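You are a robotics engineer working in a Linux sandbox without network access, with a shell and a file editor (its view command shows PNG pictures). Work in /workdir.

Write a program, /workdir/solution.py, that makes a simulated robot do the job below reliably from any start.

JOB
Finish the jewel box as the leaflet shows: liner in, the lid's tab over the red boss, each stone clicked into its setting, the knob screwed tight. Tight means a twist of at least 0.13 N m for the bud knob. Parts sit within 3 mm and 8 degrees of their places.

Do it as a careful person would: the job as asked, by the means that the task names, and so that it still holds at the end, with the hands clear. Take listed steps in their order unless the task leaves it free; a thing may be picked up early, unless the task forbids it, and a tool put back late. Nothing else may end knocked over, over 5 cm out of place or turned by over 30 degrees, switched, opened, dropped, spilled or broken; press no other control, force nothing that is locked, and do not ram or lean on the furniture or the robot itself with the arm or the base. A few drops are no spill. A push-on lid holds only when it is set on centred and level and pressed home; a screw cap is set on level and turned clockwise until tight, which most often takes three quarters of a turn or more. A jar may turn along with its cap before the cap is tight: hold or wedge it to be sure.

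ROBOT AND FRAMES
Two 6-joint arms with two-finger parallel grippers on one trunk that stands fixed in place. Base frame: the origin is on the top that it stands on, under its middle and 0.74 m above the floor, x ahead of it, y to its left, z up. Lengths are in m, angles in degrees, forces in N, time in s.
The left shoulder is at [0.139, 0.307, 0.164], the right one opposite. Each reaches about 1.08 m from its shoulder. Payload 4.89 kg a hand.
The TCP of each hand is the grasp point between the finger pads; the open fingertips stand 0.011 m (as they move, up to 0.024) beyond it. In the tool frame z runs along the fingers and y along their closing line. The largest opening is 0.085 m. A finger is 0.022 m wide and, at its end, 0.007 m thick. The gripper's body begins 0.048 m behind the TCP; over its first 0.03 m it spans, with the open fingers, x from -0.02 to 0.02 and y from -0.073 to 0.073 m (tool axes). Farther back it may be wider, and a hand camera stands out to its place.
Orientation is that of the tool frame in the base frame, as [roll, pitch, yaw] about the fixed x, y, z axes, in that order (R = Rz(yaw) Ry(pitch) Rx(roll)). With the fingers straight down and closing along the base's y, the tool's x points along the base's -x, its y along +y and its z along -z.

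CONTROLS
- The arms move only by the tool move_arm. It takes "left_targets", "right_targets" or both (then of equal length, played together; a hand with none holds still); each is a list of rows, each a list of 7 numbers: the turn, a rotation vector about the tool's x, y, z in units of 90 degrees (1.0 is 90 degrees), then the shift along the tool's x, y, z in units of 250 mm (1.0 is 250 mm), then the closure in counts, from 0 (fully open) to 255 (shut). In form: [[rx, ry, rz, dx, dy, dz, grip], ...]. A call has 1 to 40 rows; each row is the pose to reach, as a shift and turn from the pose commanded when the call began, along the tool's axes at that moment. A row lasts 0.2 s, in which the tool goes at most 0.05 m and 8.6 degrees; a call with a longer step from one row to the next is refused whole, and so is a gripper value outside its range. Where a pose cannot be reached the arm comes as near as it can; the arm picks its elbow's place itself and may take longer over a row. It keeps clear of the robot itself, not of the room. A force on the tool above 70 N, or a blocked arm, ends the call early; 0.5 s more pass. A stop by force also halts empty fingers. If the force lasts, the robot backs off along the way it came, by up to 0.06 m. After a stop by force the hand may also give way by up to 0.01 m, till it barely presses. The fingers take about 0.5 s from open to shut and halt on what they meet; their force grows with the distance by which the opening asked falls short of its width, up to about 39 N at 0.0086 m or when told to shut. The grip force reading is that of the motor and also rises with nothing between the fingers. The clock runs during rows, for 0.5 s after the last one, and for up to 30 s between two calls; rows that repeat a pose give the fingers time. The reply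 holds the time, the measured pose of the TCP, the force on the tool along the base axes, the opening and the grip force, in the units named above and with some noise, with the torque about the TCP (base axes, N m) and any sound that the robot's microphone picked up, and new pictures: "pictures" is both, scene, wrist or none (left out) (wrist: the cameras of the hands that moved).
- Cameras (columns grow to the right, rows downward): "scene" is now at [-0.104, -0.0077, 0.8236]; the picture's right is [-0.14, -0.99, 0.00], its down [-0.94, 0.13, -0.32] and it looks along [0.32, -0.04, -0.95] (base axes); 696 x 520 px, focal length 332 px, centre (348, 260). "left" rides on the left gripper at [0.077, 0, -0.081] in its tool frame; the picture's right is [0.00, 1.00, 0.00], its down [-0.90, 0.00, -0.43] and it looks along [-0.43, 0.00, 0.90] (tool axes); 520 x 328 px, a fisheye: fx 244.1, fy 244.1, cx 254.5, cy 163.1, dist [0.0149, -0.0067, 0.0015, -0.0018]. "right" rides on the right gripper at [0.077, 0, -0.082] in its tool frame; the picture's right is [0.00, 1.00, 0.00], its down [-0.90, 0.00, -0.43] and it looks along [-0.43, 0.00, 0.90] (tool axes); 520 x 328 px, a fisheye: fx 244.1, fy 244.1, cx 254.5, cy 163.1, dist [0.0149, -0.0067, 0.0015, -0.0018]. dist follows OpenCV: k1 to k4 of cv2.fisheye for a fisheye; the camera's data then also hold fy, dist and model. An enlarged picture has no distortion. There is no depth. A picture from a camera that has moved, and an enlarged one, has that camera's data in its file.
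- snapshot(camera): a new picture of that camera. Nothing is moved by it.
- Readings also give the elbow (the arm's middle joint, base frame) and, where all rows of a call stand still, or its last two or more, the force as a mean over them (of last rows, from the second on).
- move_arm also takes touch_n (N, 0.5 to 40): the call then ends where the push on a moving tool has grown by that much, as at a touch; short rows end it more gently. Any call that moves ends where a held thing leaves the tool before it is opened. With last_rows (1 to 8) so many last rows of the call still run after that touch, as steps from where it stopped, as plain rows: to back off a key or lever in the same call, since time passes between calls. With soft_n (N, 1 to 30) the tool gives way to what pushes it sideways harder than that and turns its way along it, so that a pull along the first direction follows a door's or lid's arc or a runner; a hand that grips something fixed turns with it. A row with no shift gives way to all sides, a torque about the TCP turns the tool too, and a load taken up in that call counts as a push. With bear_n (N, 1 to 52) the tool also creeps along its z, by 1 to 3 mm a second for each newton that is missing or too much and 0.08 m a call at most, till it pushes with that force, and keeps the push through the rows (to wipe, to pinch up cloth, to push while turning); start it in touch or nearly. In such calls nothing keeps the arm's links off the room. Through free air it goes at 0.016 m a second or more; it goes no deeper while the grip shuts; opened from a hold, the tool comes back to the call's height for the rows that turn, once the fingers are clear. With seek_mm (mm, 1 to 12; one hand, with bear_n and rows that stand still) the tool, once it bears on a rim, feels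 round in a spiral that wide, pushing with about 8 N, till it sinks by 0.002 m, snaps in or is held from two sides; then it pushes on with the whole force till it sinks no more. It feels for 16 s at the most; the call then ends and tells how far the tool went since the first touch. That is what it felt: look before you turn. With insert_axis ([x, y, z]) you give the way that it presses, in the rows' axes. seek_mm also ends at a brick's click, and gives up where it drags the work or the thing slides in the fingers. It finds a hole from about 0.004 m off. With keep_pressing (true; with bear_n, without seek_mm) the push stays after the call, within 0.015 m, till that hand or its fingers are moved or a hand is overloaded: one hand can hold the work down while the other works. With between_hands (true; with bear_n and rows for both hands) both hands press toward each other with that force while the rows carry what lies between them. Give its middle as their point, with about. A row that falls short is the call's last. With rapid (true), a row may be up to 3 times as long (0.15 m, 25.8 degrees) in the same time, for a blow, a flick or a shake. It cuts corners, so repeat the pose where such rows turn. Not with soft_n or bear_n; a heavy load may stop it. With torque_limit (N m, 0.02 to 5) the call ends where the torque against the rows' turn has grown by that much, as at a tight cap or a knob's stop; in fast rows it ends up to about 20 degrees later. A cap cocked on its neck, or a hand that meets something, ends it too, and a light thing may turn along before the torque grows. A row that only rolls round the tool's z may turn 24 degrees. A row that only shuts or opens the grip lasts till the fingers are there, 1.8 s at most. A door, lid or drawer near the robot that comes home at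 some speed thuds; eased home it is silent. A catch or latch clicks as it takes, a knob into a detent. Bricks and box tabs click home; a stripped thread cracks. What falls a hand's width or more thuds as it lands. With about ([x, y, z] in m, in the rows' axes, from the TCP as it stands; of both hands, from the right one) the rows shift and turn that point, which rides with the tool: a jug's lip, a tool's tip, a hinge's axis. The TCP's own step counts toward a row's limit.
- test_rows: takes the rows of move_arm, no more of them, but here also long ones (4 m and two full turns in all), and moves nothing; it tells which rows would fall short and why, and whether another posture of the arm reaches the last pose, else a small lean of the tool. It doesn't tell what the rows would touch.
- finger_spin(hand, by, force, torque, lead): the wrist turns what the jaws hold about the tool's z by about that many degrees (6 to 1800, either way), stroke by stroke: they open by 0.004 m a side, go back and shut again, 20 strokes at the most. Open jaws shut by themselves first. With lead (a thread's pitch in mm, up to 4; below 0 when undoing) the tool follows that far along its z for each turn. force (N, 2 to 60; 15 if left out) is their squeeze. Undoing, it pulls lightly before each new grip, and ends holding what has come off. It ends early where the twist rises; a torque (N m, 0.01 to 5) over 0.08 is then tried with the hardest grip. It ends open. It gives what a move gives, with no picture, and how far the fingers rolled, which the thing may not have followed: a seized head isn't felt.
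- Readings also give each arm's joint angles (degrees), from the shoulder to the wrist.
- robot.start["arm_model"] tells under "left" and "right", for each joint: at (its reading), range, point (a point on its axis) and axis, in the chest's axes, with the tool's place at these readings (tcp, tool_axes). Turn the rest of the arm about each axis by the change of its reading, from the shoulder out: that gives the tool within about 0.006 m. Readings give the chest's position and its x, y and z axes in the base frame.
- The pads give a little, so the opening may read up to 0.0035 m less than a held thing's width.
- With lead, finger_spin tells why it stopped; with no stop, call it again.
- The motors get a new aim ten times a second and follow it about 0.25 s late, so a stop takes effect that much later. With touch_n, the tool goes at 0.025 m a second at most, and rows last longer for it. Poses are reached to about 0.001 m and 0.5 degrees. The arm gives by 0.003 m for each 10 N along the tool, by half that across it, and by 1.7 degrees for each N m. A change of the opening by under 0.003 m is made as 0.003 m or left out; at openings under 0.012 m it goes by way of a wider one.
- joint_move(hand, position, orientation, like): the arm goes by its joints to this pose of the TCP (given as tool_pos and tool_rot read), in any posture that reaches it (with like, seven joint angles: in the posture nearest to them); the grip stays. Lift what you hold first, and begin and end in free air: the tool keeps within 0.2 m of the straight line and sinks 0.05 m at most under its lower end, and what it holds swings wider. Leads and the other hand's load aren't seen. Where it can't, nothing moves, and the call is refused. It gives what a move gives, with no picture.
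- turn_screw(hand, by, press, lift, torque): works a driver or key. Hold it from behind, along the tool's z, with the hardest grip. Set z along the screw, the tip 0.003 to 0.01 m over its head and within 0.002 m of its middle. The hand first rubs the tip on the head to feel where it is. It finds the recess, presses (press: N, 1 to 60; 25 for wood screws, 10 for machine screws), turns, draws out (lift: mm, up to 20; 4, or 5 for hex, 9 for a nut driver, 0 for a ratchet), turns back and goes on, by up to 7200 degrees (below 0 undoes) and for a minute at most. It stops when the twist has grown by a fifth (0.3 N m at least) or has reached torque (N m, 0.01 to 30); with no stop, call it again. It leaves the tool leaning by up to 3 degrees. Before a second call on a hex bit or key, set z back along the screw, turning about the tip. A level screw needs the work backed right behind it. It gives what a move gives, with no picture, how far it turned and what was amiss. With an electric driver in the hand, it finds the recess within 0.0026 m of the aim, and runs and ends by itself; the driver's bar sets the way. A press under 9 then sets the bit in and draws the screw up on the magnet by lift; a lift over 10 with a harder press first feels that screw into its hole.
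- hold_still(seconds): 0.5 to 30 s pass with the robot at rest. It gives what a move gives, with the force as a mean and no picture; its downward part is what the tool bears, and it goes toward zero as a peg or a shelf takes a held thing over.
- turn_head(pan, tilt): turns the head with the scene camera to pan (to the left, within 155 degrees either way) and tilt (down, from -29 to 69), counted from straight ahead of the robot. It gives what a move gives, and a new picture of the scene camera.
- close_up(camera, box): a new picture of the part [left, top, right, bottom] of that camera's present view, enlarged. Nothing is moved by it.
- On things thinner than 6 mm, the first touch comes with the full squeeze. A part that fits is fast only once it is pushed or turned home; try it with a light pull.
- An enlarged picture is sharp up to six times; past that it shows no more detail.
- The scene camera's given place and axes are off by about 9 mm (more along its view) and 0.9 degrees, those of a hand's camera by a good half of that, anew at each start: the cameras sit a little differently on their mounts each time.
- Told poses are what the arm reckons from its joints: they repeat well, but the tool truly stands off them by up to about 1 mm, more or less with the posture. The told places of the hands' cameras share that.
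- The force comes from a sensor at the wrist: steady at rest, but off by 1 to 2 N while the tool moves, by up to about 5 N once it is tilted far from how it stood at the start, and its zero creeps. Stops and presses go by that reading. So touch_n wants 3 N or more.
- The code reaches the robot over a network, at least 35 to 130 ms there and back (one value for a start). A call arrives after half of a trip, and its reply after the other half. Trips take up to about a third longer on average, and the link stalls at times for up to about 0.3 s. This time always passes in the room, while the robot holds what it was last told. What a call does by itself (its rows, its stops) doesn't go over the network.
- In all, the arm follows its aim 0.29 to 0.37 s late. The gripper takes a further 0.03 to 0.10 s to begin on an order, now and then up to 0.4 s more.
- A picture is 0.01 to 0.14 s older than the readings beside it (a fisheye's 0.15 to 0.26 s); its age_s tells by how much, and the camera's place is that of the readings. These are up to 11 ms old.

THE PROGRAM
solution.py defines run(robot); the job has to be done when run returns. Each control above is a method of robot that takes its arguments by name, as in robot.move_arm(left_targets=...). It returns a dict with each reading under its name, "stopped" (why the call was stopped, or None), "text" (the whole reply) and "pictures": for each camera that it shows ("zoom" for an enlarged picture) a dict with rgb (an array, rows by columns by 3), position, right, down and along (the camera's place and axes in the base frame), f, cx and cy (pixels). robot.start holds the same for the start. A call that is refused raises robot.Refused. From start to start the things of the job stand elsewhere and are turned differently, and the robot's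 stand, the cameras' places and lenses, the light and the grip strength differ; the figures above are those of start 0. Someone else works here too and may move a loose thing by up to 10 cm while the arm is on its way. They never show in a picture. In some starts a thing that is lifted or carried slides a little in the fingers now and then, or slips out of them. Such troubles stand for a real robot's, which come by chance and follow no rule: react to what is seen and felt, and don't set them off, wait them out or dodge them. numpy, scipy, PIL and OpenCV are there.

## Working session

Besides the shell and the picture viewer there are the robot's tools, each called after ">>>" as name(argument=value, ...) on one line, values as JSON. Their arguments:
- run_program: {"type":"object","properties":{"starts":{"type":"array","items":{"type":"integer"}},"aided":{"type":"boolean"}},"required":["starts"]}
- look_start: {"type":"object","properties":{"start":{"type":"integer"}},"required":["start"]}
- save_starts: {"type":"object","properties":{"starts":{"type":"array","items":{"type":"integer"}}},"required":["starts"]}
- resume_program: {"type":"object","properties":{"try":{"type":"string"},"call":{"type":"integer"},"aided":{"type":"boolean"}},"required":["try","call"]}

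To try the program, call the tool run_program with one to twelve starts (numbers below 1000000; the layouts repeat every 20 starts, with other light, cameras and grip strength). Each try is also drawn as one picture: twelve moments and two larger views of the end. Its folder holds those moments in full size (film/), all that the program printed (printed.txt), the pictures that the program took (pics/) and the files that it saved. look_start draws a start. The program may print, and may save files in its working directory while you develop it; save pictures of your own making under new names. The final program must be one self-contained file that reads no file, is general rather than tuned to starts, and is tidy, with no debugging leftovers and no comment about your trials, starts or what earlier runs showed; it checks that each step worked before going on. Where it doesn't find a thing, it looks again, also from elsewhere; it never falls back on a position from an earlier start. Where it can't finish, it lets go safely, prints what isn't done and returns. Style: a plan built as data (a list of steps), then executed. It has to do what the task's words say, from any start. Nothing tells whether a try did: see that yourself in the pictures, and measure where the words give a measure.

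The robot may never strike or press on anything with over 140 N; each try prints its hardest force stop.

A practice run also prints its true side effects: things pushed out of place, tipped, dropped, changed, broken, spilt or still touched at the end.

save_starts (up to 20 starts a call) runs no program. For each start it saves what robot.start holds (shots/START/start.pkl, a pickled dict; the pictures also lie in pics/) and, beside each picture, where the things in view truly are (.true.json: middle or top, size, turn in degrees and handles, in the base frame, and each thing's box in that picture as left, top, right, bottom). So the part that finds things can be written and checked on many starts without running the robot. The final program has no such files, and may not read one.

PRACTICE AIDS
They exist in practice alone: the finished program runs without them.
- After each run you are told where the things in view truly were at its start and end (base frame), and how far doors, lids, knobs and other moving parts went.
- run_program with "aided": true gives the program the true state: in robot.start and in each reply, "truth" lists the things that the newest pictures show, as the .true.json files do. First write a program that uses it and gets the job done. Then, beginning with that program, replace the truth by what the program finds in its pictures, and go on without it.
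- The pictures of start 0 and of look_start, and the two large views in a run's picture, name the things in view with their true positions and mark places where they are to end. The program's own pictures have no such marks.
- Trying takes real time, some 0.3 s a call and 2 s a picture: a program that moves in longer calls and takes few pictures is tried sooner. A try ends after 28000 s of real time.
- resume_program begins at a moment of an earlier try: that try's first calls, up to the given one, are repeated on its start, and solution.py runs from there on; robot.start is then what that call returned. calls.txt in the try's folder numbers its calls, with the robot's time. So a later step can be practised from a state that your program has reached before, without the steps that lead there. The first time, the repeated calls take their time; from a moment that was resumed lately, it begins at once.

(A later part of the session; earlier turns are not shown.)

```bash
cd /workdir; cat dev/arm.py dev/bench.py dev/shim.py
```

```text
# ---------------------------------------------------------------- one arm

NEAR, WIDE = [130, 10, 380, 260], [110, 0, 400, 240]    # parts of a hand camera's picture
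# Poses of the right hand from which the table is seen from four sides and two heights.
CALIBRATION = np.array([(0.21, 0.10, 0.11, 110, 0), (0.15, 0.10, 0.19, 200, 0),
                        (0.15, 0.18, 0.11, 290, 0), (0.21, 0.18, 0.19, 380, 0)])


class Arm:
    def __init__(self, robot, hand):
        self.robot, self.hand, self.reply = robot, hand, robot.start
        self.opening = 0.085    # as asked of the fingers
        self.load = None        # the held thing, in the tool frame
        self.mount = None       # the camera's told place in the tool frame
        self.fix = None         # how the camera truly sits there

    def read(self, name):
        return self.reply[f"{self.hand}_{name}"]

    @property
    def tool(self):
        axes = Rotation.from_euler("xyz", self.read("tool_rot"), degrees=True).as_matrix()
        return Thing(None, np.array(self.read("tool_pos")), axes)

    @property
    def pose(self):
        _, lean, yaw = self.read("tool_rot")
        return np.r_[self.read("tool_pos"), yaw, lean]

    @property
    def held(self):
        return self.load.carried_by(self.tool)

    def rows(self, poses):
        """The argument of move_arm that takes this hand through the poses."""
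        turns = Rotation.from_matrix(self.tool.axes.T @ tool_axes(poses)).as_rotvec() / (np.pi / 2)
        closure = np.interp(self.opening, [0, 0.018, 0.032, 0.052, 0.0852], [255, 200, 160, 100, 0]).round()
        rows = np.c_[turns, self.tool.local(poses[:, :3]) / 0.25, np.full(len(poses), closure)]
        return {f"{self.hand}_targets": rows.tolist()}

    def send(self, poses, **options):
        """Runs these poses as rows and tells whether they were stopped."""
        self.reply = self.robot.move_arm(**self.rows(np.array(poses)), **options)
        if self.load and self.read("width") < self.load.kind.grip - 0.004:
            raise Trouble(f"the {self.load.kind.name} slipped out of the fingers")
        return bool(self.reply["stopped"])

    def stay(self, rows=2, **options):
        self.send([self.pose] * rows, **options)

    def move(self, *corners):
        poses = trace(unwound(self.hand, [self.pose, *corners]))
        for first in range(0, len(poses), 40):
            if self.send(poses[first:first + 40]):
                raise Trouble("the hand met something")
        miss = self.pose - corners[-1]
        if np.linalg.norm(miss[:3]) > 0.004 or np.abs(wrap(miss[3:])).max() > 2:
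            raise Trouble("the arm fell short")

    def line_up(self, pose):
        """Comes down to the pose until it stands there exactly, with the joints' play taken up as in a descent."""
        for _ in range(4):
            self.move(raised(pose, 0.004), pose)
            if np.linalg.norm((self.pose - pose)[:2]) < 0.0003:
                return

    def lower(self, pose, touch=4):
        """Feels its way down to the pose and tells whether it touched something."""
        return self.send(trace(unwound(self.hand, [self.pose, pose]), 0.005), touch_n=touch)

    def grip(self, opening):
        self.opening = opening
        self.stay()

    def let_go(self):
        self.load = None
        self.grip(min(self.read("width") + 0.01, 0.085))

    def travel(self, goal, things, opening=None, then=None):
        """Goes to the goal by a clear way, if there is one and it can go straight on to `then`; tells if it did."""
        if opening and not self.load:
            self.opening = opening
        balls = hand_balls(self.load.kind.grip if self.load else self.opening, self.load)
        start, goal, last = unwound(self.hand, [self.pose, goal, goal if then is None else then])
        refusals = 0
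        for corners in routes(start, goal):
            gaps = room(self.hand, trace(corners[1:], 0.01), balls, things)
            ends = room(self.hand, np.array([start, goal]), balls, []), room(self.hand, goal[None], balls, things)
            if gaps.min() < max(min(0.01, *ends[0], *ends[1]) - 0.002, -0.01):
                continue
            poses = trace(corners + [last])
            if "every row is in reach" in self.robot.test_rows(**self.rows(poses[::-(len(poses) // 40 + 1)][::-1]))["text"]:
                self.move(*corners[1:])
                return True
            refusals += 1
            if refusals == 3:
                break
        return False

    def swing(self, *angles):
        """Draws the arm in and swings it round its column."""
        for pose in (folded(self.hand, angle) for angle in angles):
            joints = np.insert(solve_arm(self.hand, pose[None])[0], 2, 0)
            self.reply = self.robot.joint_move(hand=self.hand, position=pose[:3].tolist(),
                                               orientation=[180, 0, float(wrap(pose[3]))], like=joints.tolist())
            if np.linalg.norm((self.pose - pose)[:3]) > 0.02:
                raise Trouble(f"the {self.hand} arm could not swing round")

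    def park(self):
        if self.pose[2] < 0.15:
            self.move(raised(self.pose, 0.16 - self.pose[2]))
        self.swing(min(self.read("joint angles")[0], 10), -70, -150)

    def unpark(self):
        self.swing(-70, 10)

    def picture(self, box):
        self.stay()
        return self.robot.close_up(camera=self.hand, box=box)["pictures"]["zoom"]

    def look(self, box=NEAR):
        """A view whose place is counted from the TCP's reading, so that the two agree."""
        picture = self.picture(box)
        return View(self.hand, dict(picture, position=self.tool.point(self.mount)), self.fix)

    def calibrate(self, other_views):
        """Finds how the hand camera sits; gives the fixes for it and for the cameras of the other views."""
        side = MIRROR[self.hand][1]
        poses, views, mounts = CALIBRATION * [1, side, 1, side, 1], [], []
        for pose in poses:
            if not self.travel(pose, [], 0.085):
                raise Trouble("the hand cannot look round the table")
            views.append(View(self.hand, self.picture(WIDE)))
            mounts.append(self.tool.local(views[-1].eye))
        fixes = calibrate(views + other_views, poses.mean(axis=0))
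        self.mount, self.fix = np.mean(mounts, axis=0), fixes[self.hand]
        return fixes


# ---------------------------------------------------------------- the work

@dataclass(frozen=True)
class Step:
    kind: Kind
    seat: tuple         # where the part's underside ends up, in the frame of the box or, once that is on, of the lid
    entry: float        # how far above its seat it meets the rim or the stud
    press: float        # N
    turn: float = 0.0
    clicks: bool = False
    screws: bool = False

    def target(self, host):
        return Thing(self.kind, np.array(self.seat), turn_z(self.turn)).carried_by(host)


def grasp_poses(part):
    """Ways to grip the part, their costs, and whether the part can be fitted as it is then held."""
    kind, poses, costs = part.kind, [], []
    for turn, lean in itertools.product(range(-180, 180, 15), (0, 15, -15, 25, -25, 35, -35, 45, -45)):
        askew = abs(wrap(turn, kind.repeats)) if kind in (TURQUOISE, LINER) else 0
        if kind is LINER and askew:
            continue
        pose = np.array([0, 0, 0, part.yaw + turn, lean])
        tips = max(kind.tips, 0.0015 + 0.005 * abs(np.sin(np.radians(lean))))
        pose[:3] = part.at + tips * UP - tool_axes(pose) @ [0.006 * np.sign(lean), 0, tip_reach(kind.grip)]
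        poses.append(pose)
        costs.append((100 + abs(lean) + askew if lean or askew else 0) + (abs(turn) / 2 if kind is LID else 0))
    return np.array(poses), np.array(costs)


def poses_to_put(load, target, turns):
    """Poses of the tool that bring its load onto the target, turned by each of these angles."""
    poses = []
    for turn in turns:
        axes = target.turned(turn).axes @ load.axes.T
        _, lean, yaw = Rotation.from_matrix(axes).as_euler("xyz", degrees=True)
        poses.append(np.r_[target.at - axes @ load.at, yaw, lean])
    return np.array(poses)


def nearest(things, to):
    return min(things, key=lambda thing: np.linalg.norm(thing.at - to.at), default=None)


class Bench:
    """What lies on the table, and the work on it. One arm works while the other is parked."""

    def __init__(self, robot):
        self.robot = robot
        self.arms = [Arm(robot, "left"), Arm(robot, "right")]
        self.arm = None         # the arm at work
        self.scene_fix = None
        self.host = None        # the box and, once that is on, the lid
        self.loose = []
        self.done = []

    def things(self, apart_from=None):
        on_lid = [step.target(self.host) for step in self.done if not step.kind.large]
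        return [thing for thing in [self.host, *on_lid, *self.loose] if thing and thing is not apart_from]

    # -- getting about

    def use(self, arm, scene_views=()):
        if arm is not self.arm:
            if self.arm:
                self.arm.park()
            self.arm = arm
            if arm:
                arm.unpark()
        if arm and (arm.fix is None or scene_views):
            self.scene_fix = arm.calibrate(list(scene_views)).get("scene", self.scene_fix)

    def go_above(self, poses, costs, height, opening=None, things=None, wanted=0.015):
        """Takes a hand to this height above the best of the poses, and gives that pose's index."""
        things = self.things() if things is None else things
        load, options = self.arm and self.arm.load, []
        for arm in [self.arm] if load else self.arms:
            balls = hand_balls(load.kind.grip if load else opening, load)
            gaps = np.min([room(arm.hand, raised(poses, share * height), balls, things) for share in (0, 0.5, 1)], axis=0)
            yaws = unwound(arm.hand, np.vstack([arm.pose, poses]))[:, 3]
            effort = np.abs(yaws[1:] - yaws[0]) / 15 if arm is self.arm else 30
            totals = costs + effort + 60 * np.maximum(1 - gaps / wanted, 0)
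            options += [(totals[index], index, arm) for index in np.flatnonzero(gaps > 0)]
        for _, index, arm in sorted(options, key=lambda option: option[0])[:60]:
            self.use(arm)
            if arm.travel(raised(poses[index], height), self.things(), opening, then=poses[index]):
                return index
        raise Trouble("no hand can get there")

    # -- finding things

    def note(self, views):
        """Adds the things on the table that these views show to those known."""
        kinds = {step.kind for step in PLAN[len(self.done):]}
        seen = [thing for view in views for kind in kinds | ({BOX} if not self.host else set())
                for thing in spot(view, kind)]
        for thing in sorted(seen, key=lambda thing: (-thing.kind.half, -thing.clarity)):
            if all(known.gap(thing.at) > thing.kind.half / 2 for known in self.things()):
                if thing.kind is not BOX:
                    self.loose.append(thing)
                elif not self.host:
                    self.host = thing

    def survey(self):
        """Finds the things anew in enlarged pictures of the scene camera, with both arms out of its sight."""
        self.use(None)
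        whole, pictures = View("scene", self.robot.start["pictures"]["scene"]), []
        for ys in ((-0.05, 0.46), (-0.46, 0.05)):
            corners = whole.pixel(np.array(list(itertools.product((-0.14, 0.38), ys, [0]))))
            box = np.clip([corners.min(axis=0), corners.max(axis=0)], 0, whole.size).astype(int).ravel()
            pictures.append(self.robot.close_up(camera="scene", box=box.tolist())["pictures"]["zoom"])
        if self.scene_fix is None:
            self.use(self.arms[0], [View("scene", picture) for picture in pictures])
        views = [View("scene", picture, self.scene_fix) for picture in pictures]
        if self.host:
            seen = nearest([thing for view in views for thing in spot(view, self.host.kind, self.host.at[2])], self.host)
            if seen and np.linalg.norm(seen.at - self.host.at) > 0.012:
                self.move_host(seen)
        self.loose = []
        self.note(views)

    def search(self, found):
        """Looks over the table with the hand cameras until `found` is true."""
        for y, x in itertools.product((0.0, 0.14, 0.28, -0.14, -0.28), (0.1, 0.22, -0.03)):
            if found():
                return True
            poses = np.array([(x + 0.05 * np.cos(np.radians(around)), y + 0.05 * np.sin(np.radians(around)), 0.15,
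                               around + turn, 0) for around in range(0, 360, 30) for turn in (0, 180)])
            try:
                self.go_above(poses, 0, 0, 0.085)
            except Trouble:
                continue
            self.note([self.arm.look(WIDE)])
        return found()

    def move_host(self, seen):
        self.host = seen.turned(90 * round(wrap(self.host.yaw - seen.yaw) / 90))

    def look_over_host(self, turns=QUARTERS, ahead=-0.033, costs=0):
        yaws = self.host.yaw + np.array(turns)
        poses = np.array([[*(self.host.at[:2] + turn_z(yaw)[:2, 0] * ahead), 0.125, yaw, 0] for yaw in yaws])
        self.go_above(poses, costs, 0, 0.085)
        return self.arm.look()

    def measure_host(self):
        """Measures the box or the lid with the camera right over it, where no side wall blurs the outline."""
        for _ in range(3):
            view, before = self.look_over_host(), self.host
            seen = max([fit(view, before), *spot(view, before.kind, before.at[2])], key=lambda thing: thing.clarity)
            if seen.clarity < 0.25:
                break
            self.move_host(seen)
            if np.linalg.norm(seen.at - before.at) < 0.008:
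                return view
        raise Trouble(f"the {self.host.kind.name} is not where it was")

    def find_boss(self):
        """Turns the box's frame so that its x points to the red boss."""
        for turn in sorted(QUARTERS, key=lambda turn: abs(wrap(self.host.yaw + turn)))[:3]:
            if shows_boss(self.look_over_host([turn], ahead=0.03), self.host.turned(turn)) > 0:
                self.host = self.host.turned(turn)
                return
        self.host = self.host.turned(max(QUARTERS, key=lambda turn: abs(wrap(self.host.yaw + turn))))

    # -- handling parts

    def choose(self, kind, attempt):
        def candidates():
            return sorted((thing for thing in self.loose if thing.kind is kind), key=lambda thing: -thing.clarity)

        if not self.search(candidates):
            raise Trouble(f"no {kind.name} is to be seen")
        return candidates()[attempt % len(candidates())]

    def pick(self, part):
        """Grips the part; tells whether it is held the way that it can be fitted."""
        kind, measured = part.kind, False
        opening, hover = kind.grip + 0.014, 0.07 if kind.large else 0.04
        for _ in range(5):
            poses, costs = grasp_poses(part)
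            before = self.arm and self.arm.pose
            best = self.go_above(poses, costs, hover, opening, self.things(apart_from=part))
            if measured and np.linalg.norm((self.arm.pose - before)[:2]) < 0.006:
                break
            view = self.arm.look()
            seen = nearest([fitted for fitted in [fit(view, part, reach=0.003), *spot(view, kind, part.at[2])]
                            if fitted.clarity > 0.5][::-1], part)
            self.loose.remove(part)
            if not seen:
                raise Trouble(f"the {kind.name} is not where it was")
            part, measured = seen, True
            self.loose.append(part)
        arm = self.arm
        if arm.lower(poses[best]):
            raise Trouble(f"the fingers met something beside the {kind.name}")
        arm.grip(0)
        if abs(arm.read("width") - kind.grip) > 0.004:
            raise Trouble(f"the fingers did not get the {kind.name}")
        self.loose.remove(part)
        arm.load = part.seen_from(arm.tool)
        arm.load = fit(arm.look(), arm.held).seen_from(arm.tool)
        return costs[best] < 100

    def set_down(self):
        """Puts the load on a free place in the open, and lets go."""
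        arm, half = self.arm, self.arm.load.kind.half
        spots = np.array(list(itertools.product(np.arange(0.1, 0.3 - 1.4 * half, 0.02), np.arange(-0.26, 0.25, 0.02), [0])))
        spots = spots[np.min([thing.gap(spots) for thing in self.things()], axis=0) > half + 0.01]
        held, turns = arm.held, np.arange(0, 360, 45)
        poses = np.vstack([poses_to_put(arm.load, replace(held, at=spot), turns) for spot in spots])
        best = self.go_above(poses, 50 * np.linalg.norm(poses[:, :2] - arm.pose[:2], axis=1), 0.03, wanted=0.03)
        arm.lower(raised(poses[best], -0.015))
        self.loose.append(Thing(held.kind, arm.held.at * [1, 1, 0], turn_z(arm.held.yaw), 1.0))
        arm.let_go()
        arm.move(raised(arm.pose, 0.04))

    def check_load(self, view):
        held = self.arm.held
        seen = fit(view, held)
        if np.linalg.norm(seen.at - held.at) > 0.001 or seen.clarity < 0.5 * held.clarity:
            raise Trouble(f"the {held.kind.name} slid in the fingers")
        self.arm.load = seen.seen_from(self.arm.tool)

    def go_over_seat(self, step):
        """Takes the load above its seat, and gives the pose of the tool in which it is seated."""
        target, load = step.target(self.host), self.arm.load
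        if step.kind.repeats:
            turns = np.arange(0, 360, step.kind.repeats)
        else:
            turns = np.array(QUARTERS) + self.arm.held.yaw - self.arm.pose[3]
        if step.kind is TURQUOISE:
            turns = turns + 0
        poses = poses_to_put(load, target, turns)
        return poses[self.go_above(poses, 0, step.entry + 0.02, things=[])]

    def put_in(self, step):
        arm = self.arm
        if step.kind.large:
            self.go_over_seat(step)
            self.check_load(arm.look())
        else:
            self.check_load(self.measure_host())
        seated = self.go_over_seat(step)
        arm.line_up(raised(seated, step.entry + 0.004))
        arm.lower(raised(seated, -0.003), touch=3)
        heard = arm.reply.get("heard", "")
        arm.stay(5, bear_n=step.press)
        heard += arm.reply.get("heard", "")
        if abs(arm.pose[2] - seated[2]) > 0.002:
            arm.stay(5, bear_n=step.press, seek_mm=3)
            heard += arm.reply.get("heard", "")
        if abs(arm.pose[2] - seated[2]) > 0.002 or step.clicks and not heard:
            raise Trouble(f"the {step.kind.name} did not go home")
        if step.screws:
            self.screw_tight()
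        arm.let_go()
        arm.move(raised(arm.pose, 0.05))

    def screw_tight(self):
        arm = self.arm
        arm.load = None
        for _ in range(8):
            arm.reply = self.robot.finger_spin(hand=arm.hand, by=1800, force=30, torque=0.2, lead=1.0)
            if arm.reply["stopped"]:
                break

    def recover(self):
        arm = self.arm
        if arm and arm.load and arm.read("width") > 0.003:
            self.set_down()
        elif arm:
            arm.let_go()
        self.survey()

    def do(self, step):
        for attempt in range(6):
            try:
                if attempt or not self.host:
                    self.recover()
                if step.kind is LINER:
                    if not self.search(lambda: self.host):
                        raise Trouble("the box is not to be seen")
                    self.measure_host()
                    self.find_boss()
                while not self.pick(self.choose(step.kind, attempt)):
                    self.set_down()
                self.put_in(step)
                if step.kind is LID:
                    self.host = step.target(self.host)
                self.done.append(step)
                self.measure_host()
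                return
            except (Trouble, self.robot.Refused) as trouble:
                print(f"{step.kind.name}: {trouble}")
        raise Trouble("gave up")


PLAN = [
    Step(LINER, (0, 0, 0.004), entry=0.036, press=6, turn=90),
    Step(LID, (0, 0, 0.034), entry=0.007, press=15),
    *[Step(TURQUOISE, (x, y, 0.009), entry=0.004, press=20, clicks=True) for x in (0.045, -0.045) for y in (0.045, -0.045)],
    *[Step(CORAL, (x, 0, 0.009), entry=0.004, press=20, clicks=True) for x in (0.045, -0.045)],
    *[Step(LAPIS, (0, y, 0.009), entry=0.004, press=20, clicks=True) for y in (0.045, -0.045)],
    Step(COLLAR, (0, 0, 0.023), entry=0.017, press=6),
    Step(KNOB, (0, 0, 0.0366), entry=0.004, press=4, screws=True),
]


def run(robot):
    bench = Bench(robot)
    try:
        for arm in reversed(bench.arms):
            arm.park()
        for step in PLAN:
            bench.do(step)
    except (Trouble, robot.Refused) as trouble:
        print(f"Stopped: {trouble}. Not done:", ", ".join(step.kind.name for step in PLAN[len(bench.done):]))
    bench.use(None)


# ================= development only
import pickle, time as _time, traceback
LOG = []
_K = {'square turquoise stone':TURQUOISE,'round coral stone':CORAL,'round lapis stone':LAPIS,'lotus collar':COLLAR,'bud knob':KNOB,'velvet liner':LINER,'jewel box lid':LID,'jewel box':BOX}
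class _Robot:
    def __init__(s, r): s._r = r; s.start = r.start; s.Refused = r.Refused; s.n = 0; s.truth = None; s.t = 0
    def __getattr__(s, name):
        def call(**kw):
            s.n += 1
            try: rep = getattr(s._r, name)(**kw)
            except s._r.Refused as e:
                LOG.append(f'#{s.n} {name} REFUSED {e}'); raise
            if name == 'close_up': s.truth = rep.get('truth'); LOG.append(f'#{s.n} picture'); return rep
            if name == 'test_rows':
                if 'every row' not in rep['text']: LOG.append(f"#{s.n} test {rep['text'][:200]}")
                return rep
            h = kw.get('hand') or ('left' if 'left_targets' in kw else 'right')
            known = ('stopped','text','time','pictures','truth','chest position','chest axes','head pan, tilt')
            ex = {k: v for k, v in rep.items() if k not in known and not k.startswith(('left_','right_','stopped in')) and 'joints allow' not in k}
            opt = {k: v for k, v in kw.items() if not k.endswith('targets') and k not in ('hand','like','position','orientation')}
            s.t = rep['time']
            LOG.append(f"#{s.n} {name[:5]} {h[0]} t{rep['time']} {len(kw.get(h+'_targets',[]))} {opt or ''} {rep[h+'_tool_pos']} {rep[h+'_tool_rot']} F{rep[h+'_ft_force']} M{rep[h+'_moment'][2]} w{rep[h+'_width']} {rep['stopped'] or ''} {ex or ''}")
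            return rep
        return call
def _fmt(x):
    if isinstance(x, Thing): return f"<{x.kind.name.split()[0]} {(x.at*1e3).round(1).tolist()} y{x.yaw:.1f} c{x.clarity:.2f}>"
    if isinstance(x, Step): return f"{x.kind.name}{x.seat}"
    if isinstance(x, np.ndarray): return str(x.round(4).tolist()) if x.size < 7 else f'[{len(x)}]'
    if isinstance(x, (list, tuple)): return ' '.join(_fmt(v) for v in x)
    return '' if isinstance(x, View) or x is None or callable(x) else str(x)
def _trace(cls, name, after=None):
    f = getattr(cls, name)
    def g(self, *a, **k):
        LOG.append(f'> {name} {_fmt(a)}')
        try: r = f(self, *a, **k)
        except Trouble as e:
            LOG.append(f'! {name}: {e}'); raise
        LOG.append(f'< {name} {_fmt(r)} {after(self) if after else ""}')
        return r
    setattr(cls, name, g)
for _n in dir(Bench):
    if not _n.startswith('_') and _n not in ('things', 'use', 'go_above', 'note', 'move_host', 'look_over_host', 'search', 'choose') and callable(getattr(Bench, _n)):
        _trace(Bench, _n, {'survey': lambda b: _fmt(b.things()), 'measure_host': lambda b: _fmt(b.host), 'find_boss': lambda b: _fmt(b.host),
                           'pick': lambda b: _fmt(b.arm.load), 'check_load': lambda b: _fmt(b.arm.load)}.get(_n))
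VIEWS = []
_look = Arm.look
def _look2(self, *a):
    v = _look(self, *a)
    pic = {k: x for k, x in v.picture.items() if k != 'rgb'}
    VIEWS.append(dict(n=self.robot.n, hand=self.hand, pic=pic, fix=self.fix, tool=(self.tool.at, self.tool.axes), truth=self.robot.truth,
                      load=self.load and (self.load.kind.name, self.load.at, self.load.axes)))
    if self.load and self.robot.truth:
        for t in self.robot.truth:
            if _K.get(t['name']) is self.load.kind and np.linalg.norm(np.array(t['centre']) - self.tool.at) < 0.04:
                LOG.append(f"   truth in hand {(self.tool.local(np.array(t['centre']))*1e3).round(1)} yaw {t['yaw']} tilt {t['tilt']}")
    return v
Arm.look = _look2
_run = run
def run(robot):
    r = _Robot(robot); t0 = _time.process_time()
    global print
    import builtins
    def print(*a):
        LOG.append('PRINT ' + ' '.join(map(str, a))); builtins.print(f'#{r.n} t{r.t}', *a)
    try: _run(r)
    except Exception:
        LOG.append(traceback.format_exc()); builtins.print(traceback.format_exc()[-600:]); raise
    finally:
        open('log.txt', 'w').write('\n'.join(LOG)); pickle.dump(VIEWS, open('views.pkl', 'wb'))
        builtins.print('calls', r.n, 'time', r.t, 'cpu', round(_time.process_time() - t0))
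```

```bash
cd /workdir; ls runs/019_start2 runs/019_start2/film; grep -v " test " runs/019_start2/log.txt | cut -c1-230 | head -150
```

```text
runs/019_start2:
calls.txt
film
film.png
log.txt
pics
printed.txt
solution.py
views.pkl

runs/019_start2/film:
00_0s.png
01_24s.png
02_56s.png
03_79s.png
04_102s.png
05_129s.png
06_171s.png
07_211s.png
08_263s.png
09_328s.png
10_429s.png
11_526s.png
#1 joint r t1.6 0  [0.3764, -0.2282, 0.4981] [179.9, 0.3, -170.0] F[-0.2, -0.2, 0.1] M0.02 w0.0853  
#2 joint r t4.1 0  [0.3039, -0.6989, 0.4982] [179.9, -0.1, 109.8] F[-0.7, -0.1, 0.5] M-0.01 w0.0853  
#3 joint r t6.7 0  [-0.1721, -0.7086, 0.4977] [179.8, -0.3, 30.1] F[-0.1, -0.7, 0.8] M0.0 w0.0853  
#4 joint l t8.1 0  [0.4198, 0.3357, 0.4984] [179.9, 0.3, -171.8] F[0.4, 0.3, 0.0] M0.0 w0.0853  
#5 joint l t10.3 0  [0.3038, 0.699, 0.4979] [-179.8, -0.1, -110.1] F[0.7, 0.3, -0.2] M0.0 w0.0853  
#6 joint l t12.8 0  [-0.1721, 0.7084, 0.4978] [-179.9, -0.2, -30.0] F[0.5, 0.2, 0.0] M0.0 w0.0853  
> do liner(0, 0, 0.004)
> recover 
> survey 
#7 picture
#8 picture
#9 joint l t15.7 0  [0.3037, 0.6981, 0.4978] [179.9, 0.1, -110.0] F[-0.1, 0.2, 0.0] M0.0 w0.0853  
#10 joint l t18.2 0  [0.3766, 0.228, 0.4977] [179.7, 0.2, 169.9] F[0.5, 0.4, -0.1] M0.0 w0.0853  
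#12 move_ l t21.9 14  [0.208, -0.1024, 0.1126] [179.8, 0.0, -110.0] F[0.3, 0.6, 0.2] M-0.01 w0.0853  
! survey: the arm fell short
! recover: the arm fell short
PRINT liner: the arm fell short
> recover 
#13 move_ l t23.1 2  [0.2085, -0.1024, 0.1127] [179.9, -0.2, -110.0] F[0.5, 0.6, 0.4] M-0.01 w0.0853  
> survey 
#14 move_ l t24.3 2  [0.2085, -0.1017, 0.1603] [-179.9, -0.3, -110.0] F[0.0, 0.1, -0.4] M0.0 w0.0853  
#15 joint l t27.8 0  [0.3762, 0.2283, 0.4985] [180.0, 0.1, 170.2] F[0.5, -0.1, -0.1] M-0.01 w0.0853  
#16 joint l t30.3 0  [0.3033, 0.6984, 0.4979] [-179.8, -0.1, -110.1] F[0.2, -0.2, 0.0] M0.0 w0.0853  
#17 joint l t33.0 0  [-0.1721, 0.7081, 0.4978] [180.0, -0.1, -30.0] F[0.6, 0.5, -0.3] M-0.02 w0.0853  
#18 picture
#19 picture
#20 joint l t35.8 0  [0.3043, 0.6984, 0.498] [179.9, 0.2, -110.0] F[0.1, 0.7, -0.1] M-0.01 w0.0853  
#21 joint l t38.3 0  [0.376, 0.2279, 0.4978] [179.9, 0.2, 170.0] F[0.5, 0.6, 0.2] M0.01 w0.0853  
#23 move_ l t42.0 14  [0.2083, -0.0999, 0.1112] [180.0, 0.1, -110.0] F[0.0, 0.2, 0.4] M-0.01 w0.0853  
#24 move_ l t43.2 2  [0.2088, -0.1001, 0.1113] [180.0, -0.1, -110.0] F[0.5, 0.4, 0.3] M-0.01 w0.0853  
#25 picture
#27 move_ l t46.7 12  [0.1501, -0.0999, 0.1907] [-179.8, -0.1, 159.9] F[0.1, 0.0, -0.3] M0.0 w0.0853  
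#28 move_ l t47.9 2  [0.1501, -0.1, 0.1904] [179.7, -0.2, 160.0] F[-0.1, 0.0, -0.4] M0.0 w0.0853  
#29 picture
#31 move_ l t51.3 12  [0.1498, -0.1803, 0.1104] [-179.8, 0.3, 70.0] F[0.3, 0.3, 0.1] M0.01 w0.0853  
#32 move_ l t52.5 2  [0.1507, -0.1802, 0.1103] [179.7, 0.2, 70.1] F[-0.1, 0.3, 0.5] M0.01 w0.0853  
#33 picture
#35 move_ l t56.0 12  [0.2095, -0.1797, 0.1895] [-179.9, 0.3, -20.1] F[0.0, 0.4, -0.3] M-0.02 w0.0853  
#36 move_ l t57.1 2  [0.2095, -0.1798, 0.1895] [-179.9, 0.2, -20.0] F[-0.3, 0.4, -0.4] M-0.02 w0.0853  
#37 picture
< survey  <box [132.5, 0.0, -0.0] y89.9 c0.70> <lid [-8.1, -185.5, 0.0] y10.5 c0.62> <liner [194.2, -229.4, -0.0] y88.7 c0.95> <lotus [16.6, 178.1, 0.0] y73.8 c0.81> <bud [9.3, 255.8, -0.0] y72.6 c0.97> <coral [101.0, 315.0, -0.0]
< recover  
> measure_host 
#39 move_ l t60.7 6  [0.0999, -0.0003, 0.124] [179.5, 0.0, -0.1] F[0.3, 0.0, -0.1] M0.0 w0.0853  
#40 move_ l t61.9 2  [0.0998, -0.0004, 0.124] [-179.8, 0.0, -0.1] F[0.5, 0.0, -0.2] M-0.01 w0.0853  
#41 picture
< measure_host  <box [130.6, -0.2, -0.0] y90.0 c0.76>
> find_boss 
#43 move_ l t63.4 2  [0.1609, -0.0007, 0.1252] [-179.9, 0.2, -0.1] F[-0.1, 0.2, 0.2] M0.0 w0.0853  
#44 move_ l t64.5 2  [0.1607, -0.0007, 0.1253] [-179.9, 0.0, -0.1] F[-0.3, 0.2, 0.2] M0.0 w0.0853  
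#45 picture
< find_boss  <box [130.6, -0.2, -0.0] y0.0 c0.76>
> pick <liner [194.2, -229.4, -0.0] y88.7 c0.95>
#47 move_ l t68.0 12  [0.1941, -0.2288, 0.1045] [-180.0, 0.1, 88.7] F[0.1, 0.4, -0.1] M0.0 w0.0296  
#48 move_ l t69.2 2  [0.1943, -0.2286, 0.1047] [-180.0, 0.3, 88.6] F[0.2, 0.5, 0.2] M-0.01 w0.0296  
#49 picture
#51 move_ l t70.5 1  [0.1942, -0.2287, 0.1046] [-180.0, -0.2, 88.6] F[0.2, 0.3, 0.0] M-0.01 w0.0296  
#52 move_ l t74.3 15 {'touch_n': 4} [0.1945, -0.2284, 0.0337] [180.0, -0.3, 89.1] F[-0.1, 0.2, 0.2] M0.0 w0.0296  
#53 move_ l t75.6 2  [0.1945, -0.2284, 0.0338] [180.0, -0.2, 89.1] F[-0.4, 1.0, 1.9] M0.01 w0.016  
#54 move_ l t76.8 2  [0.1946, -0.2283, 0.0338] [180.0, -0.3, 89.1] F[-0.1, 0.0, -0.1] M-0.02 w0.016  
#55 picture
   truth in hand [ 0.2  0.4 20.8] yaw 89.0 tilt 0
< pick True <liner [-0.0, 0.3, 33.8] y0.2 c0.71>
> put_in liner(0, 0, 0.004)
> go_over_seat liner(0, 0, 0.004)
#57 move_ l t79.5 8  [0.1297, 0.0004, 0.093] [179.8, -0.1, 90.2] F[0.1, -0.2, -0.6] M0.0 w0.016  
< go_over_seat [0.1303, -0.0003, 0.0378, 90.1825, -0.2] 
#58 move_ l t80.7 2  [0.1301, 0.0004, 0.0928] [179.8, -0.1, 90.2] F[0.1, 0.0, -0.6] M0.0 w0.016  
#59 picture
   truth in hand [ 0.6 -0.2 20.8] yaw 90.0 tilt 0
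> check_load 
< check_load  <liner [0.2, 0.2, 33.8] y0.2 c0.68>
> go_over_seat liner(0, 0, 0.004)
#61 move_ l t81.9 1  [0.13, -0.0006, 0.0937] [-179.6, -0.2, 90.2] F[0.3, -0.2, -0.6] M0.0 w0.016  
< go_over_seat [0.1304, -0.0006, 0.0378, 90.2252, -0.2001] 
#62 move_ l t83.1 2  [0.1307, -0.0009, 0.0783] [179.8, -0.1, 90.2] F[0.2, 0.1, 0.0] M0.02 w0.016  
#63 move_ l t84.3 2  [0.1309, -0.0002, 0.0776] [179.9, -0.1, 90.2] F[0.2, 0.1, 0.1] M-0.01 w0.016  
#64 move_ l t85.5 2  [0.1301, -0.0011, 0.078] [-179.7, -0.2, 90.2] F[0.1, 0.6, -0.2] M-0.01 w0.016  
#65 move_ l t86.6 2  [0.13, 0.0001, 0.0775] [179.8, -0.2, 90.2] F[-0.2, -0.1, -0.2] M0.0 w0.016  
#66 move_ l t89.4 9 {'touch_n': 3} [0.1304, -0.0002, 0.0376] [179.9, -0.2, 90.2] F[0.1, 0.2, 0.7] M0.01 w0.016 stopped in row 9 (left hand): the force on the tool changed by as much as was asked; the commanded pose now lies on the
#67 move_ l t91.2 5 {'bear_n': 6} [0.1306, -0.0007, 0.0376] [-179.9, 0.1, 90.1] F[0.0, 2.4, 6.5] M0.0 w0.016  
#68 move_ l t92.7 2  [0.1303, -0.0011, 0.0355] [-179.9, 0.0, 90.1] F[0.0, 0.1, 0.3] M0.0 w0.0258  
#69 move_ l t93.9 2  [0.1308, -0.0008, 0.0856] [180.0, -0.2, 90.2] F[0.3, -0.1, 0.2] M-0.01 w0.0258  
< put_in  
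> measure_host 
#71 move_ l t95.2 2  [0.1301, -0.0337, 0.1249] [-180.0, -0.4, 90.1] F[0.0, 0.3, -0.2] M-0.01 w0.0853  
#72 move_ l t96.4 2  [0.1302, -0.0337, 0.1249] [-180.0, -0.3, 90.2] F[0.0, 0.3, -0.2] M-0.01 w0.0853  
#73 picture
< measure_host  <box [130.2, 0.1, -0.0] y0.1 c0.73>
< do  
> do lid(0, 0, 0.034)
> pick <lid [-8.1, -185.5, 0.0] y10.5 c0.62>
#75 move_ l t99.6 10  [-0.0088, -0.1847, 0.1083] [179.7, 0.0, 10.2] F[0.8, 0.5, 0.0] M-0.01 w0.0384  
#76 move_ l t100.8 2  [-0.0085, -0.1848, 0.1084] [179.7, 0.0, 10.3] F[0.4, 0.3, -0.1] M-0.02 w0.0384  
#77 picture
#79 move_ l t102.1 1  [-0.0072, -0.1851, 0.1083] [-179.8, -0.2, 10.3] F[0.5, 0.3, -0.2] M0.0 w0.0384  
#80 move_ l t105.9 15 {'touch_n': 4} [-0.0073, -0.186, 0.0376] [-179.6, 0.3, 10.8] F[0.3, 0.2, 0.5] M0.0 w0.0381  
#81 move_ l t107.1 2  [-0.0074, -0.1857, 0.0374] [-179.9, 0.4, 10.8] F[-0.3, 1.4, 1.4] M0.01 w0.0241  
#82 move_ l t108.3 2  [-0.0074, -0.1857, 0.0374] [-180.0, 0.4, 10.8] F[-0.3, 0.9, 0.5] M-0.01 w0.0241  
#83 picture
   truth in hand [ 8.7 -0.1 17.3] yaw 101.0 tilt 0
< pick True <lid [0.1, 0.3, 37.4] y0.2 c0.54>
> put_in lid(0, 0, 0.034)
> go_over_seat lid(0, 0, 0.034)
#85 move_ l t112.0 13  [0.1298, 0.0007, 0.0976] [179.9, 0.4, 0.5] F[0.2, -0.2, -3.2] M-0.01 w0.0241  
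< go_over_seat [0.1303, 0.0004, 0.0714, 0.345, 0.4001] 
#86 move_ l t113.2 2  [0.1299, 0.0005, 0.0976] [179.9, 0.4, 0.6] F[0.4, -0.2, -3.2] M0.0 w0.0241  
#87 picture
   truth in hand [ 8.2 -0.4 17.5] yaw 90.0 tilt 0
> check_load 
< check_load  <lid [0.4, 0.1, 37.4] y0.2 c0.56>
> go_over_seat lid(0, 0, 0.034)
#89 move_ l t114.4 1  [0.1298, 0.0003, 0.0985] [179.9, 0.4, 0.1] F[-0.1, -0.5, -3.3] M-0.01 w0.0241  
< go_over_seat [0.13, 0.0001, 0.0714, 0.3364, 0.4001] 
#90 move_ l t115.6 2  [0.1301, 0.0002, 0.083] [179.9, 0.4, 0.1] F[0.2, 0.1, -2.6] M0.01 w0.0241  
#91 move_ l t117.2 3 {'touch_n': 3} [0.1298, 0.0004, 0.0712] [179.9, 0.4, 0.5] F[0.1, 0.2, -2.6] M0.0 w0.0241 stopped in row 3 (left hand): the force on the tool changed by as much as was asked; the commanded pose now lies on the 
#92 move_ l t119.0 5 {'bear_n': 15} [0.1299, 0.0003, 0.0712] [179.9, 0.4, 0.5] F[-1.5, 3.6, 10.9] M-0.03 w0.0241  
#93 move_ l t121.0 2  [0.13, -0.0001, 0.0675] [-179.8, 0.3, 0.5] F[-0.8, 1.0, 4.5] M0.02 w0.0337  
#94 move_ l t122.2 2  [0.1298, 0.0002, 0.1157] [-179.8, 0.3, 0.5] F[0.0, 0.0, -0.5] M-0.02 w0.0337  
< put_in  
> measure_host 
#96 move_ l t123.9 1  [0.0972, 0.0005, 0.1254] [179.7, 0.0, 0.2] F[0.5, 0.3, 0.0] M-0.01 w0.0847  
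#97 move_ l t125.1 2  [0.0972, 0.0004, 0.1254] [-179.8, 0.0, 0.2] F[0.2, 0.4, 0.2] M-0.01 w0.0847  
#98 picture
< measure_host  <lid [130.0, 0.3, 34.0] y0.3 c0.76>
< do  
> do turquoise stone(0.045, 0.045, 0.009)
> pick <turquoise [98.6, 221.8, -0.0] y71.1 c0.83>
#99 move_ l t126.3 1  [0.0977, 0.0001, 0.1597] [179.9, -0.1, 0.2] F[0.3, 0.0, -0.1] M-0.01 w0.0847  
#100 joint l t129.5 0  [0.3762, 0.2285, 0.4976] [-179.9, -0.1, 170.1] F[-0.1, 0.2, 0.0] M-0.02 w0.0847  
#101 joint l t132.1 0  [0.3039, 0.6986, 0.4977] [-179.9, -0.1, -110.1] F[-0.1, -0.3, 0.2] M-0.01 w0.0847  
#102 joint l t134.8 0  [-0.1721, 0.7087, 0.4975] [-179.9, -0.2, -30.1] F[0.1, 0.4, 0.4] M-0.01 w0.0847  
#103 joint r t137.3 0  [0.3043, -0.6981, 0.4978] [-180.0, -0.1, 109.9] F[-0.3, 0.2, 0.7] M-0.01 w0.0853  
#104 joint r t139.8 0  [0.3768, -0.2279, 0.4978] [-179.9, 0.0, -170.0] F[-0.1, -0.5, 0.1] M-0.01 w0.0853  
#106 move_ r t143.5 14  [0.2089, 0.1006, 0.1106] [-179.9, 0.3, 110.1] F[-0.3, -0.7, 0.8] M0.03 w0.0853  
#107 move_ r t144.7 2  [0.2094, 0.1007, 0.1108] [-179.9, 0.1, 110.1] F[-0.3, -0.7, 0.7] M0.04 w0.0853  
#108 picture
#110 move_ r t148.2 12  [0.1501, 0.0996, 0.1896] [179.7, 0.2, -160.0] F[-0.6, 0.1, -0.1] M0.02 w0.0853  
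#111 move_ r t149.3 2  [0.1501, 0.0998, 0.1894] [-179.9, 0.0, -160.1] F[-0.1, 0.0, 0.2] M0.0 w0.0853  
#112 picture
#114 move_ r t152.8 12  [0.1503, 0.1801, 0.1103] [-179.8, -0.2, -70.2] F[-0.8, -0.1, 0.6] M-0.01 w0.0853  
#115 move_ r t154.0 2  [0.1501, 0.1796, 0.1105] [-179.8, -0.1, -70.3] F[-0.9, 0.0, 0.4] M0.0 w0.0853  
#116 picture
#118 move_ r t157.5 12  [0.2105, 0.1803, 0.19] [179.9, 0.1, 20.6] F[-0.5, 0.1, -0.1] M0.0 w0.0853  
#119 move_ r t158.6 2  [0.2106, 0.1804, 0.19] [179.9, 0.1, 20.5] F[-0.5, 0.1, -0.2] M-0.01 w0.0853  
#120 picture
#122 move_ r t161.1 5  [0.0977, 0.2224, 0.0693] [-179.7, 0.4, -19.1] F[0.0, -0.4, 0.7] M0.01 w0.0316  
#123 move_ r t162.3 2  [0.0981, 0.2225, 0.0696] [179.7, 0.2, -19.1] F[-0.3, 0.2, 0.6] M0.0 w0.0316  
#124 picture
#126 move_ r t163.7 1  [0.0981, 0.2235, 0.0696] [-179.8, 0.4, -23.9] F[-0.4, -0.3, 0.6] M0.0 w0.0316  
```

```bash
cd /workdir; cat dev/p1.py dev/t_p1.py dev/t_geo.py dev/data.py dev/kin.py; cat shots/2/pics/000_scene.true.json | head -60
```

```text
import re,pickle
def run(robot):
    R,L=Arm(robot,'right'),Arm(robot,'left')
    R.park(); L.park(); R.unpark()
    out=[]
    base=np.array([0.06,0.42])
    for az in (-90,-45):
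      d=turn_z(az)[:2,0]
      R.move(np.r_[base+0.25*d,0.2,az,0])
      for op in (0.032,0.048):
        R.opening=op
        for dy,leans in ((0,(0,15,25,35,45,60)),(45,(0,25,45)),(90,(0,))):
          for lean in leans:
            for z in (0.025,0.045,0.07,0.11,0.16):
                if op>0.04 and (dy or z in(0.045,0.11)): continue
                rs=np.r_[0.25,0.25,np.linspace(0.19,0.079,38)]
                poses=np.array([np.r_[base+r*d,z,az-dy,lean] for r in rs]); poses[0,2]=0.2
                t=robot.test_rows(**R.rows(poses))['text']
                m=re.search(r'\(row (\d+): ([^;]*); short by ([\d.]+)',t)
                out.append((az,op,dy,lean,z,rs[int(m[1])-1] if m else 0,m[2][-12:] if m else '',float(m[3]) if m else 0))
    pickle.dump(out,open('probe.pkl','wb'))
import pickle,sys
exec(open('dev/kin.py').read())
PARK=np.array([-150,-15,80,65,90,0.])
def show(p,yaw,lean,w=0.085):
    q=solve_arm('right',np.array(p),down(yaw,lean)); g=gaps('right',q,PARK,w)
    return q.round(), [(k,round(float(g[k][0])*1e3)) for k in sorted(g,key=lambda k:g[k][0])[:3]]
for az,op,dy,lean,z,r,why,short in pickle.load(open('runs/020_start2/probe.pkl','rb')):
    if r and op<0.04 and r<0.25:
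        p=np.r_[np.array([0.06,0.42])+(r+short)*rot_z(az)[:2,0],z]
        print(az,dy,lean,z,round(r+short,3),why[-4:],*show(p,az-dy,lean))
print('blocked',show([0.1006, 0.2839, 0.0737],-65.4,13.1,0.032)); print(show([0.1082, 0.2849, 0.0759],-77.2,22.9,0.032)); print(show([0.1009, 0.3122, 0.0627],-85.7,25.2,0.032))
import sys,time,pickle,collections
exec(open('dev/t_spot.py').read().split("if __name__")[0].replace("'shapes','vis'","'shapes','vis','geo','arm','bench'"))
print(solve_arm('left',folded('left',-150)[None])[0], solve_arm('right',np.array([[0.3866,0.0361,0.3146,180,0]]))[0])
for st in range(20):
    T=[true_thing(t) for t in truth(st) if t['name'] in K]
    if not any(t.kind is BOX for t in T): T.append(Thing(BOX,np.array([0.131,-0.05,0]),np.eye(3)))
    out=[]; t0=time.time()
    for p in T:
        if p.kind is BOX: continue
        poses,costs=grasp_poses(p); best=[]
        for h in MIRROR:
            g=np.min([room(h,raised(poses,s*0.04),hand_balls(p.kind.grip+0.014),[t for t in T if t is not p]) for s in (0,.5,1)],0)
            tot=costs+60*np.maximum(1-g/0.015,0)+1e4*(g<=0); i=tot.argmin(); best.append((tot[i],h[0],g[i],poses[i]))
        b=min(best,key=lambda x:x[0])
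        if b[0]>25: out.append(f"{p.kind.name[:5]}{p.at[:2].round(3).tolist()} {b[1]} c{b[0]:.0f} g{b[2]*1e3:.0f} y{b[3][3]:.0f} l{b[3][4]:.0f}")
    print(st,round(time.time()-t0,1),out)
import pickle,glob,json,os,numpy as np
from PIL import Image
def load(st):
    for r in ('017','015'):
        f=f'/workdir/runs/{r}_start{st}/views.pkl'
        if os.path.exists(f): return pickle.load(open(f,'rb'))
    out=[]
    tags=['scene']*2+['cal']*4+['liner']*2+['lid']
    for f,t in zip(sorted(glob.glob(f'/workdir/runs/017_start{st}/pics/*zoom.png')),tags):
        p=json.load(open(f[:-3]+'json')); p['rgb']=np.array(Image.open(f).convert('RGB'))
        out.append(dict(pic=p,hand='scene' if t=='scene' else 'left',tag=t,pose=None))
    return out
def truth(st):
    T={}
    for f in glob.glob(f'/workdir/shots/{st%20}/pics/*.true.json'):
        for t in json.load(open(f))['things']: T[t['name'],tuple(t['centre'])]=t
    return list(T.values())
import numpy as np
from scipy.spatial.transform import Rotation

UP = np.array([0.0, 0.0, 1.0])
MIRROR = {"right": np.array([1.0, 1.0, 1.0]), "left": np.array([1.0, -1.0, 1.0])}
FOOT = np.array([0.06, -0.42, 0.0])
JOINT_LOW = np.array([-168.0, -93.0, 4.0, -64.0, -168.0, -171.0])
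JOINT_HIGH = np.array([168.0, 110.0, 162.0, 271.0, 168.0, 171.0])

def rot_z(deg):
    c, s = np.cos(np.radians(deg)), np.sin(np.radians(deg))
    return np.array([[c, -s, 0], [s, c, 0], [0, 0, 1.0]])

def down(yaw, lean=0.0):
    c, s = np.cos(np.radians(lean)), np.sin(np.radians(lean))
    return rot_z(yaw) @ np.array([[c, 0, -s], [0, -1.0, 0], [-s, 0, -c]])

def skeleton(hand, q):
    q1, q2, q3, q4, q5, q6 = np.radians(np.atleast_2d(q)).T[:, :, None]
    out = np.cos(q1) * [1, 0, 0] + np.sin(q1) * [0, 1, 0]
    side = np.cross(UP, out)
    hub = FOOT + 0.164 * UP + 0 * out
    elbow = hub + 0.425 * (np.sin(q2) * out + np.cos(q2) * UP)
    wrist = elbow + 0.392 * (np.sin(q2 + q3) * out + np.cos(q2 + q3) * UP)
    link = np.cos(q2 + q3 - q4) * out - np.sin(q2 + q3 - q4) * UP
    z = np.cos(q5) * side + np.sin(q5) * np.cross(side, link)
    x = -link * np.cos(q6) - np.cross(z, link) * np.sin(q6)
    tcp = wrist + 0.134 * side + 0.1 * link + 0.242 * z
    hub, side, elbow, wrist, link, x, z, tcp = (v * MIRROR[hand] for v in (hub, side, elbow, wrist, link, x, z, tcp))
    return dict(hub=hub, side=side, elbow=elbow, wrist=wrist, link=link, tcp=tcp, axes=np.stack([x, np.cross(z, x), z], -1))

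def solve_arm(hand, p, R, flip=False):
    x, z = R[:, 0] * MIRROR[hand], R[:, 2] * MIRROR[hand]
    centre = p * MIRROR[hand] - 0.242 * z - FOOT - 0.164 * UP
    span = np.hypot(*centre[:2])
    if span < 0.14:
        return None
    q1 = np.arctan2(centre[1], centre[0]) - np.arcsin(0.134 / span)
    out = np.array([np.cos(q1), np.sin(q1), 0])
    side = np.cross(UP, out)
    q5 = np.arccos(z @ side) * (-1 if flip else 1)
    link = np.cross(z, side) / np.sin(q5)
    r, h = (centre - 0.1 * link) @ out, (centre - 0.1 * link)[2]
    bend = (r * r + h * h - 0.425 ** 2 - 0.392 ** 2) / (2 * 0.425 * 0.392)
    if abs(bend) > 1:
        return None
    q3 = np.arccos(bend)
    q2 = np.arctan2(r, h) - np.arctan2(0.392 * np.sin(q3), 0.425 + 0.392 * bend)
    q4 = (q2 + q3 - np.arctan2(-link[2], link @ out) + 1.3) % (2 * np.pi) - 1.3
    q6 = np.arctan2(-x @ np.cross(z, link), -x @ link)
    q = np.degrees([q1, q2, q3, q4, q5, q6])
    return q if np.all((q > JOINT_LOW) & (q < JOINT_HIGH)) else None

def limbs(hand, q, width=0.085):
    """capsules: name -> (a, b, radius)"""
    k = skeleton(hand, q)
    hub, side, elbow, wrist, link, tcp = (k[n] for n in ("hub", "side", "elbow", "wrist", "link", "tcp"))
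    tool = lambda *v: tcp + k["axes"] @ np.array(v)
    half = width / 2
    knuckle = 0.040 + 0.25 * half
    c = {
        "foot": (hub - 0.164 * UP, hub - 0.15 * UP, 0.076),
        "column": (hub - 0.164 * UP, hub + 0.02 * UP, 0.06),
        "shoulder": (hub, hub + 0.158 * side, 0.06),
        "upper": (hub + 0.138 * side, elbow + 0.138 * side, 0.05),
        "elbow": (elbow + 0.007 * side, elbow + 0.15 * side, 0.056),
        "fore": (elbow + 0.007 * side, wrist + 0.007 * side, 0.04),
        "wrist1": (wrist - 0.013 * side, wrist + 0.13 * side, 0.04),
        "wrist2": (wrist + 0.134 * side - 0.02 * link, wrist + 0.134 * side + 0.11 * link, 0.04),
        "wrist3": (tool(0, 0, -0.262), tool(0, 0, -0.11), 0.04),
        "knuckles": (tool(0, -knuckle, -0.065), tool(0, knuckle, -0.065), 0.022),
        "finger1": (tool(0, -knuckle, -0.055), tool(0, -half - 0.002, 0.005), 0.013),
        "finger2": (tool(0, knuckle, -0.055), tool(0, half + 0.002, 0.005), 0.013),
        "camera": (tool(0.03, 0, -0.11), tool(0.078, 0, -0.095), 0.025),
    }
    return c

def seg_dist(a, b, c, d):
    u, v, w = b - a, d - c, a - c
    dot = lambda x, y: (x * y).sum(-1)
    uu, vv, uv, uw, vw = dot(u, u), dot(v, v), dot(u, v), dot(u, w), dot(v, w)
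    s = np.clip((uv * vw - vv * uw) / np.maximum(uu * vv - uv * uv, 1e-12), 0, 1)
    t = np.clip((uv * s + vw) / vv, 0, 1)
    s = np.clip((uv * t - uw) / uu, 0, 1)
    return np.linalg.norm(w + s[..., None] * u - t[..., None] * v, axis=-1)

MAST = {"mast": (np.array([0.0, 0, 0.12]), np.array([-0.16, 0, 0.8]), 0.018),
        "plinth": (np.array([0.0, 0, 0.0]), np.array([0.0, 0, 0.03]), 0.055),
        "neck": (np.array([0.0, 0, 0.0]), np.array([0.0, 0, 0.08]), 0.04)}
def gaps(hand, q, other_q, width=0.085):
    me = limbs(hand, q, width)
    ot = limbs("left" if hand == "right" else "right", other_q)
    out = {}
    names = list(me)
    for n in names[2:]:
        a, b, r = me[n]
        for m, (c, d, s) in list(MAST.items()) + [("o_" + k, v) for k, v in ot.items()]:
            out[n, m] = seg_dist(a, b, c, d) - r - s
    for n in names[6:]:
        for m in names[:4] + (["fore"] if n in ("camera", "knuckles", "finger1", "finger2") else []):
            a, b, r = me[n]; c, d, s = me[m]
            out[n, m] = seg_dist(a, b, c, d) - r - s
    return out
{"time_s": 0.0, "things": [{"name": "velvet liner", "centre": [0.194, -0.228, 0.013], "size": [0.119, 0.119, 0.026], "yaw": 89.0, "tilt": 0, "foot_top_z": [0.0, 0.026], "box": [391, 231, 434, 269]}, {"name": "jewel box lid", "centre": [0.0, -0.184, 0.02], "size": [0.132, 0.148, 0.04], "yaw": 101.0, "tilt": 0, "foot_top_z": [0.0, 0.04], "box": [378, 289, 438, 347]}, {"name": "lotus collar", "centre": [0.016, 0.179, 0.004], "size": [0.034, 0.032, 0.008], "yaw": 93.0, "tilt": 0, "foot_top_z": [0.0, 0.008], "box": [270, 312, 283, 324]}, {"name": "square turquoise stone", "centre": [0.235, 0.052, 0.007], "size": [0.018, 0.018, 0.014], "yaw": 101.0, "tilt": 0, "foot_top_z": [0.0, 0.015], "box": [316, 239, 323, 246]}, {"name":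 "square turquoise stone", "centre": [0.124, 0.14, 0.007], "size": [0.018, 0.018, 0.014], "yaw": 132.0, "tilt": 0, "foot_top_z": [0.0, 0.015], "box": [286, 275, 295, 284]}, {"name": "square turquoise stone", "centre": [0.15, 0.205, 0.007], "size": [0.018, 0.018, 0.014], "yaw": 106.0, "tilt": 0, "foot_top_z": [0.0, 0.015], "box": [264, 268, 272, 276]}, {"name": "square turquoise stone", "centre": [0.097, 0.223, 0.007], "size": [0.018, 0.018, 0.014], "yaw": 156.0, "tilt": 0, "foot_top_z": [0.0, 0.015], "box": [257, 286, 266, 294]}, {"name": "round coral stone", "centre": [0.2, 0.239, 0.008], "size": [0.018, 0.018, 0.015], "yaw": 41.0, "tilt": 0, "foot_top_z": [0.0, 0.015], "box": [254, 254, 261, 261]}, {"name": "round lapis stone", "centre": [0.226, 0.168, 0.008], "size": [0.018, 0.018, 0.015], "yaw": 81.0, "tilt": 0, "foot_top_z": [0.0, 0.015], "box": [278, 244, 284, 251]}, {"name": "round lapis stone", "centre": [0.258, 0.261, 0.008], "size": [0.018, 0.018, 0.015], "yaw": 70.0, "tilt": 0, "foot_top_z": [0.0, 0.015], "box": [247, 236, 254, 243]}, {"name": "bud knob", "centre": [0.008, 0.257, 0.014], "size": [0.026, 0.026, 0.028], "yaw": 53.0, "tilt": 0, "foot_top_z": [0.0, 0.028], "box": [242, 318, 253, 328]}]}
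```

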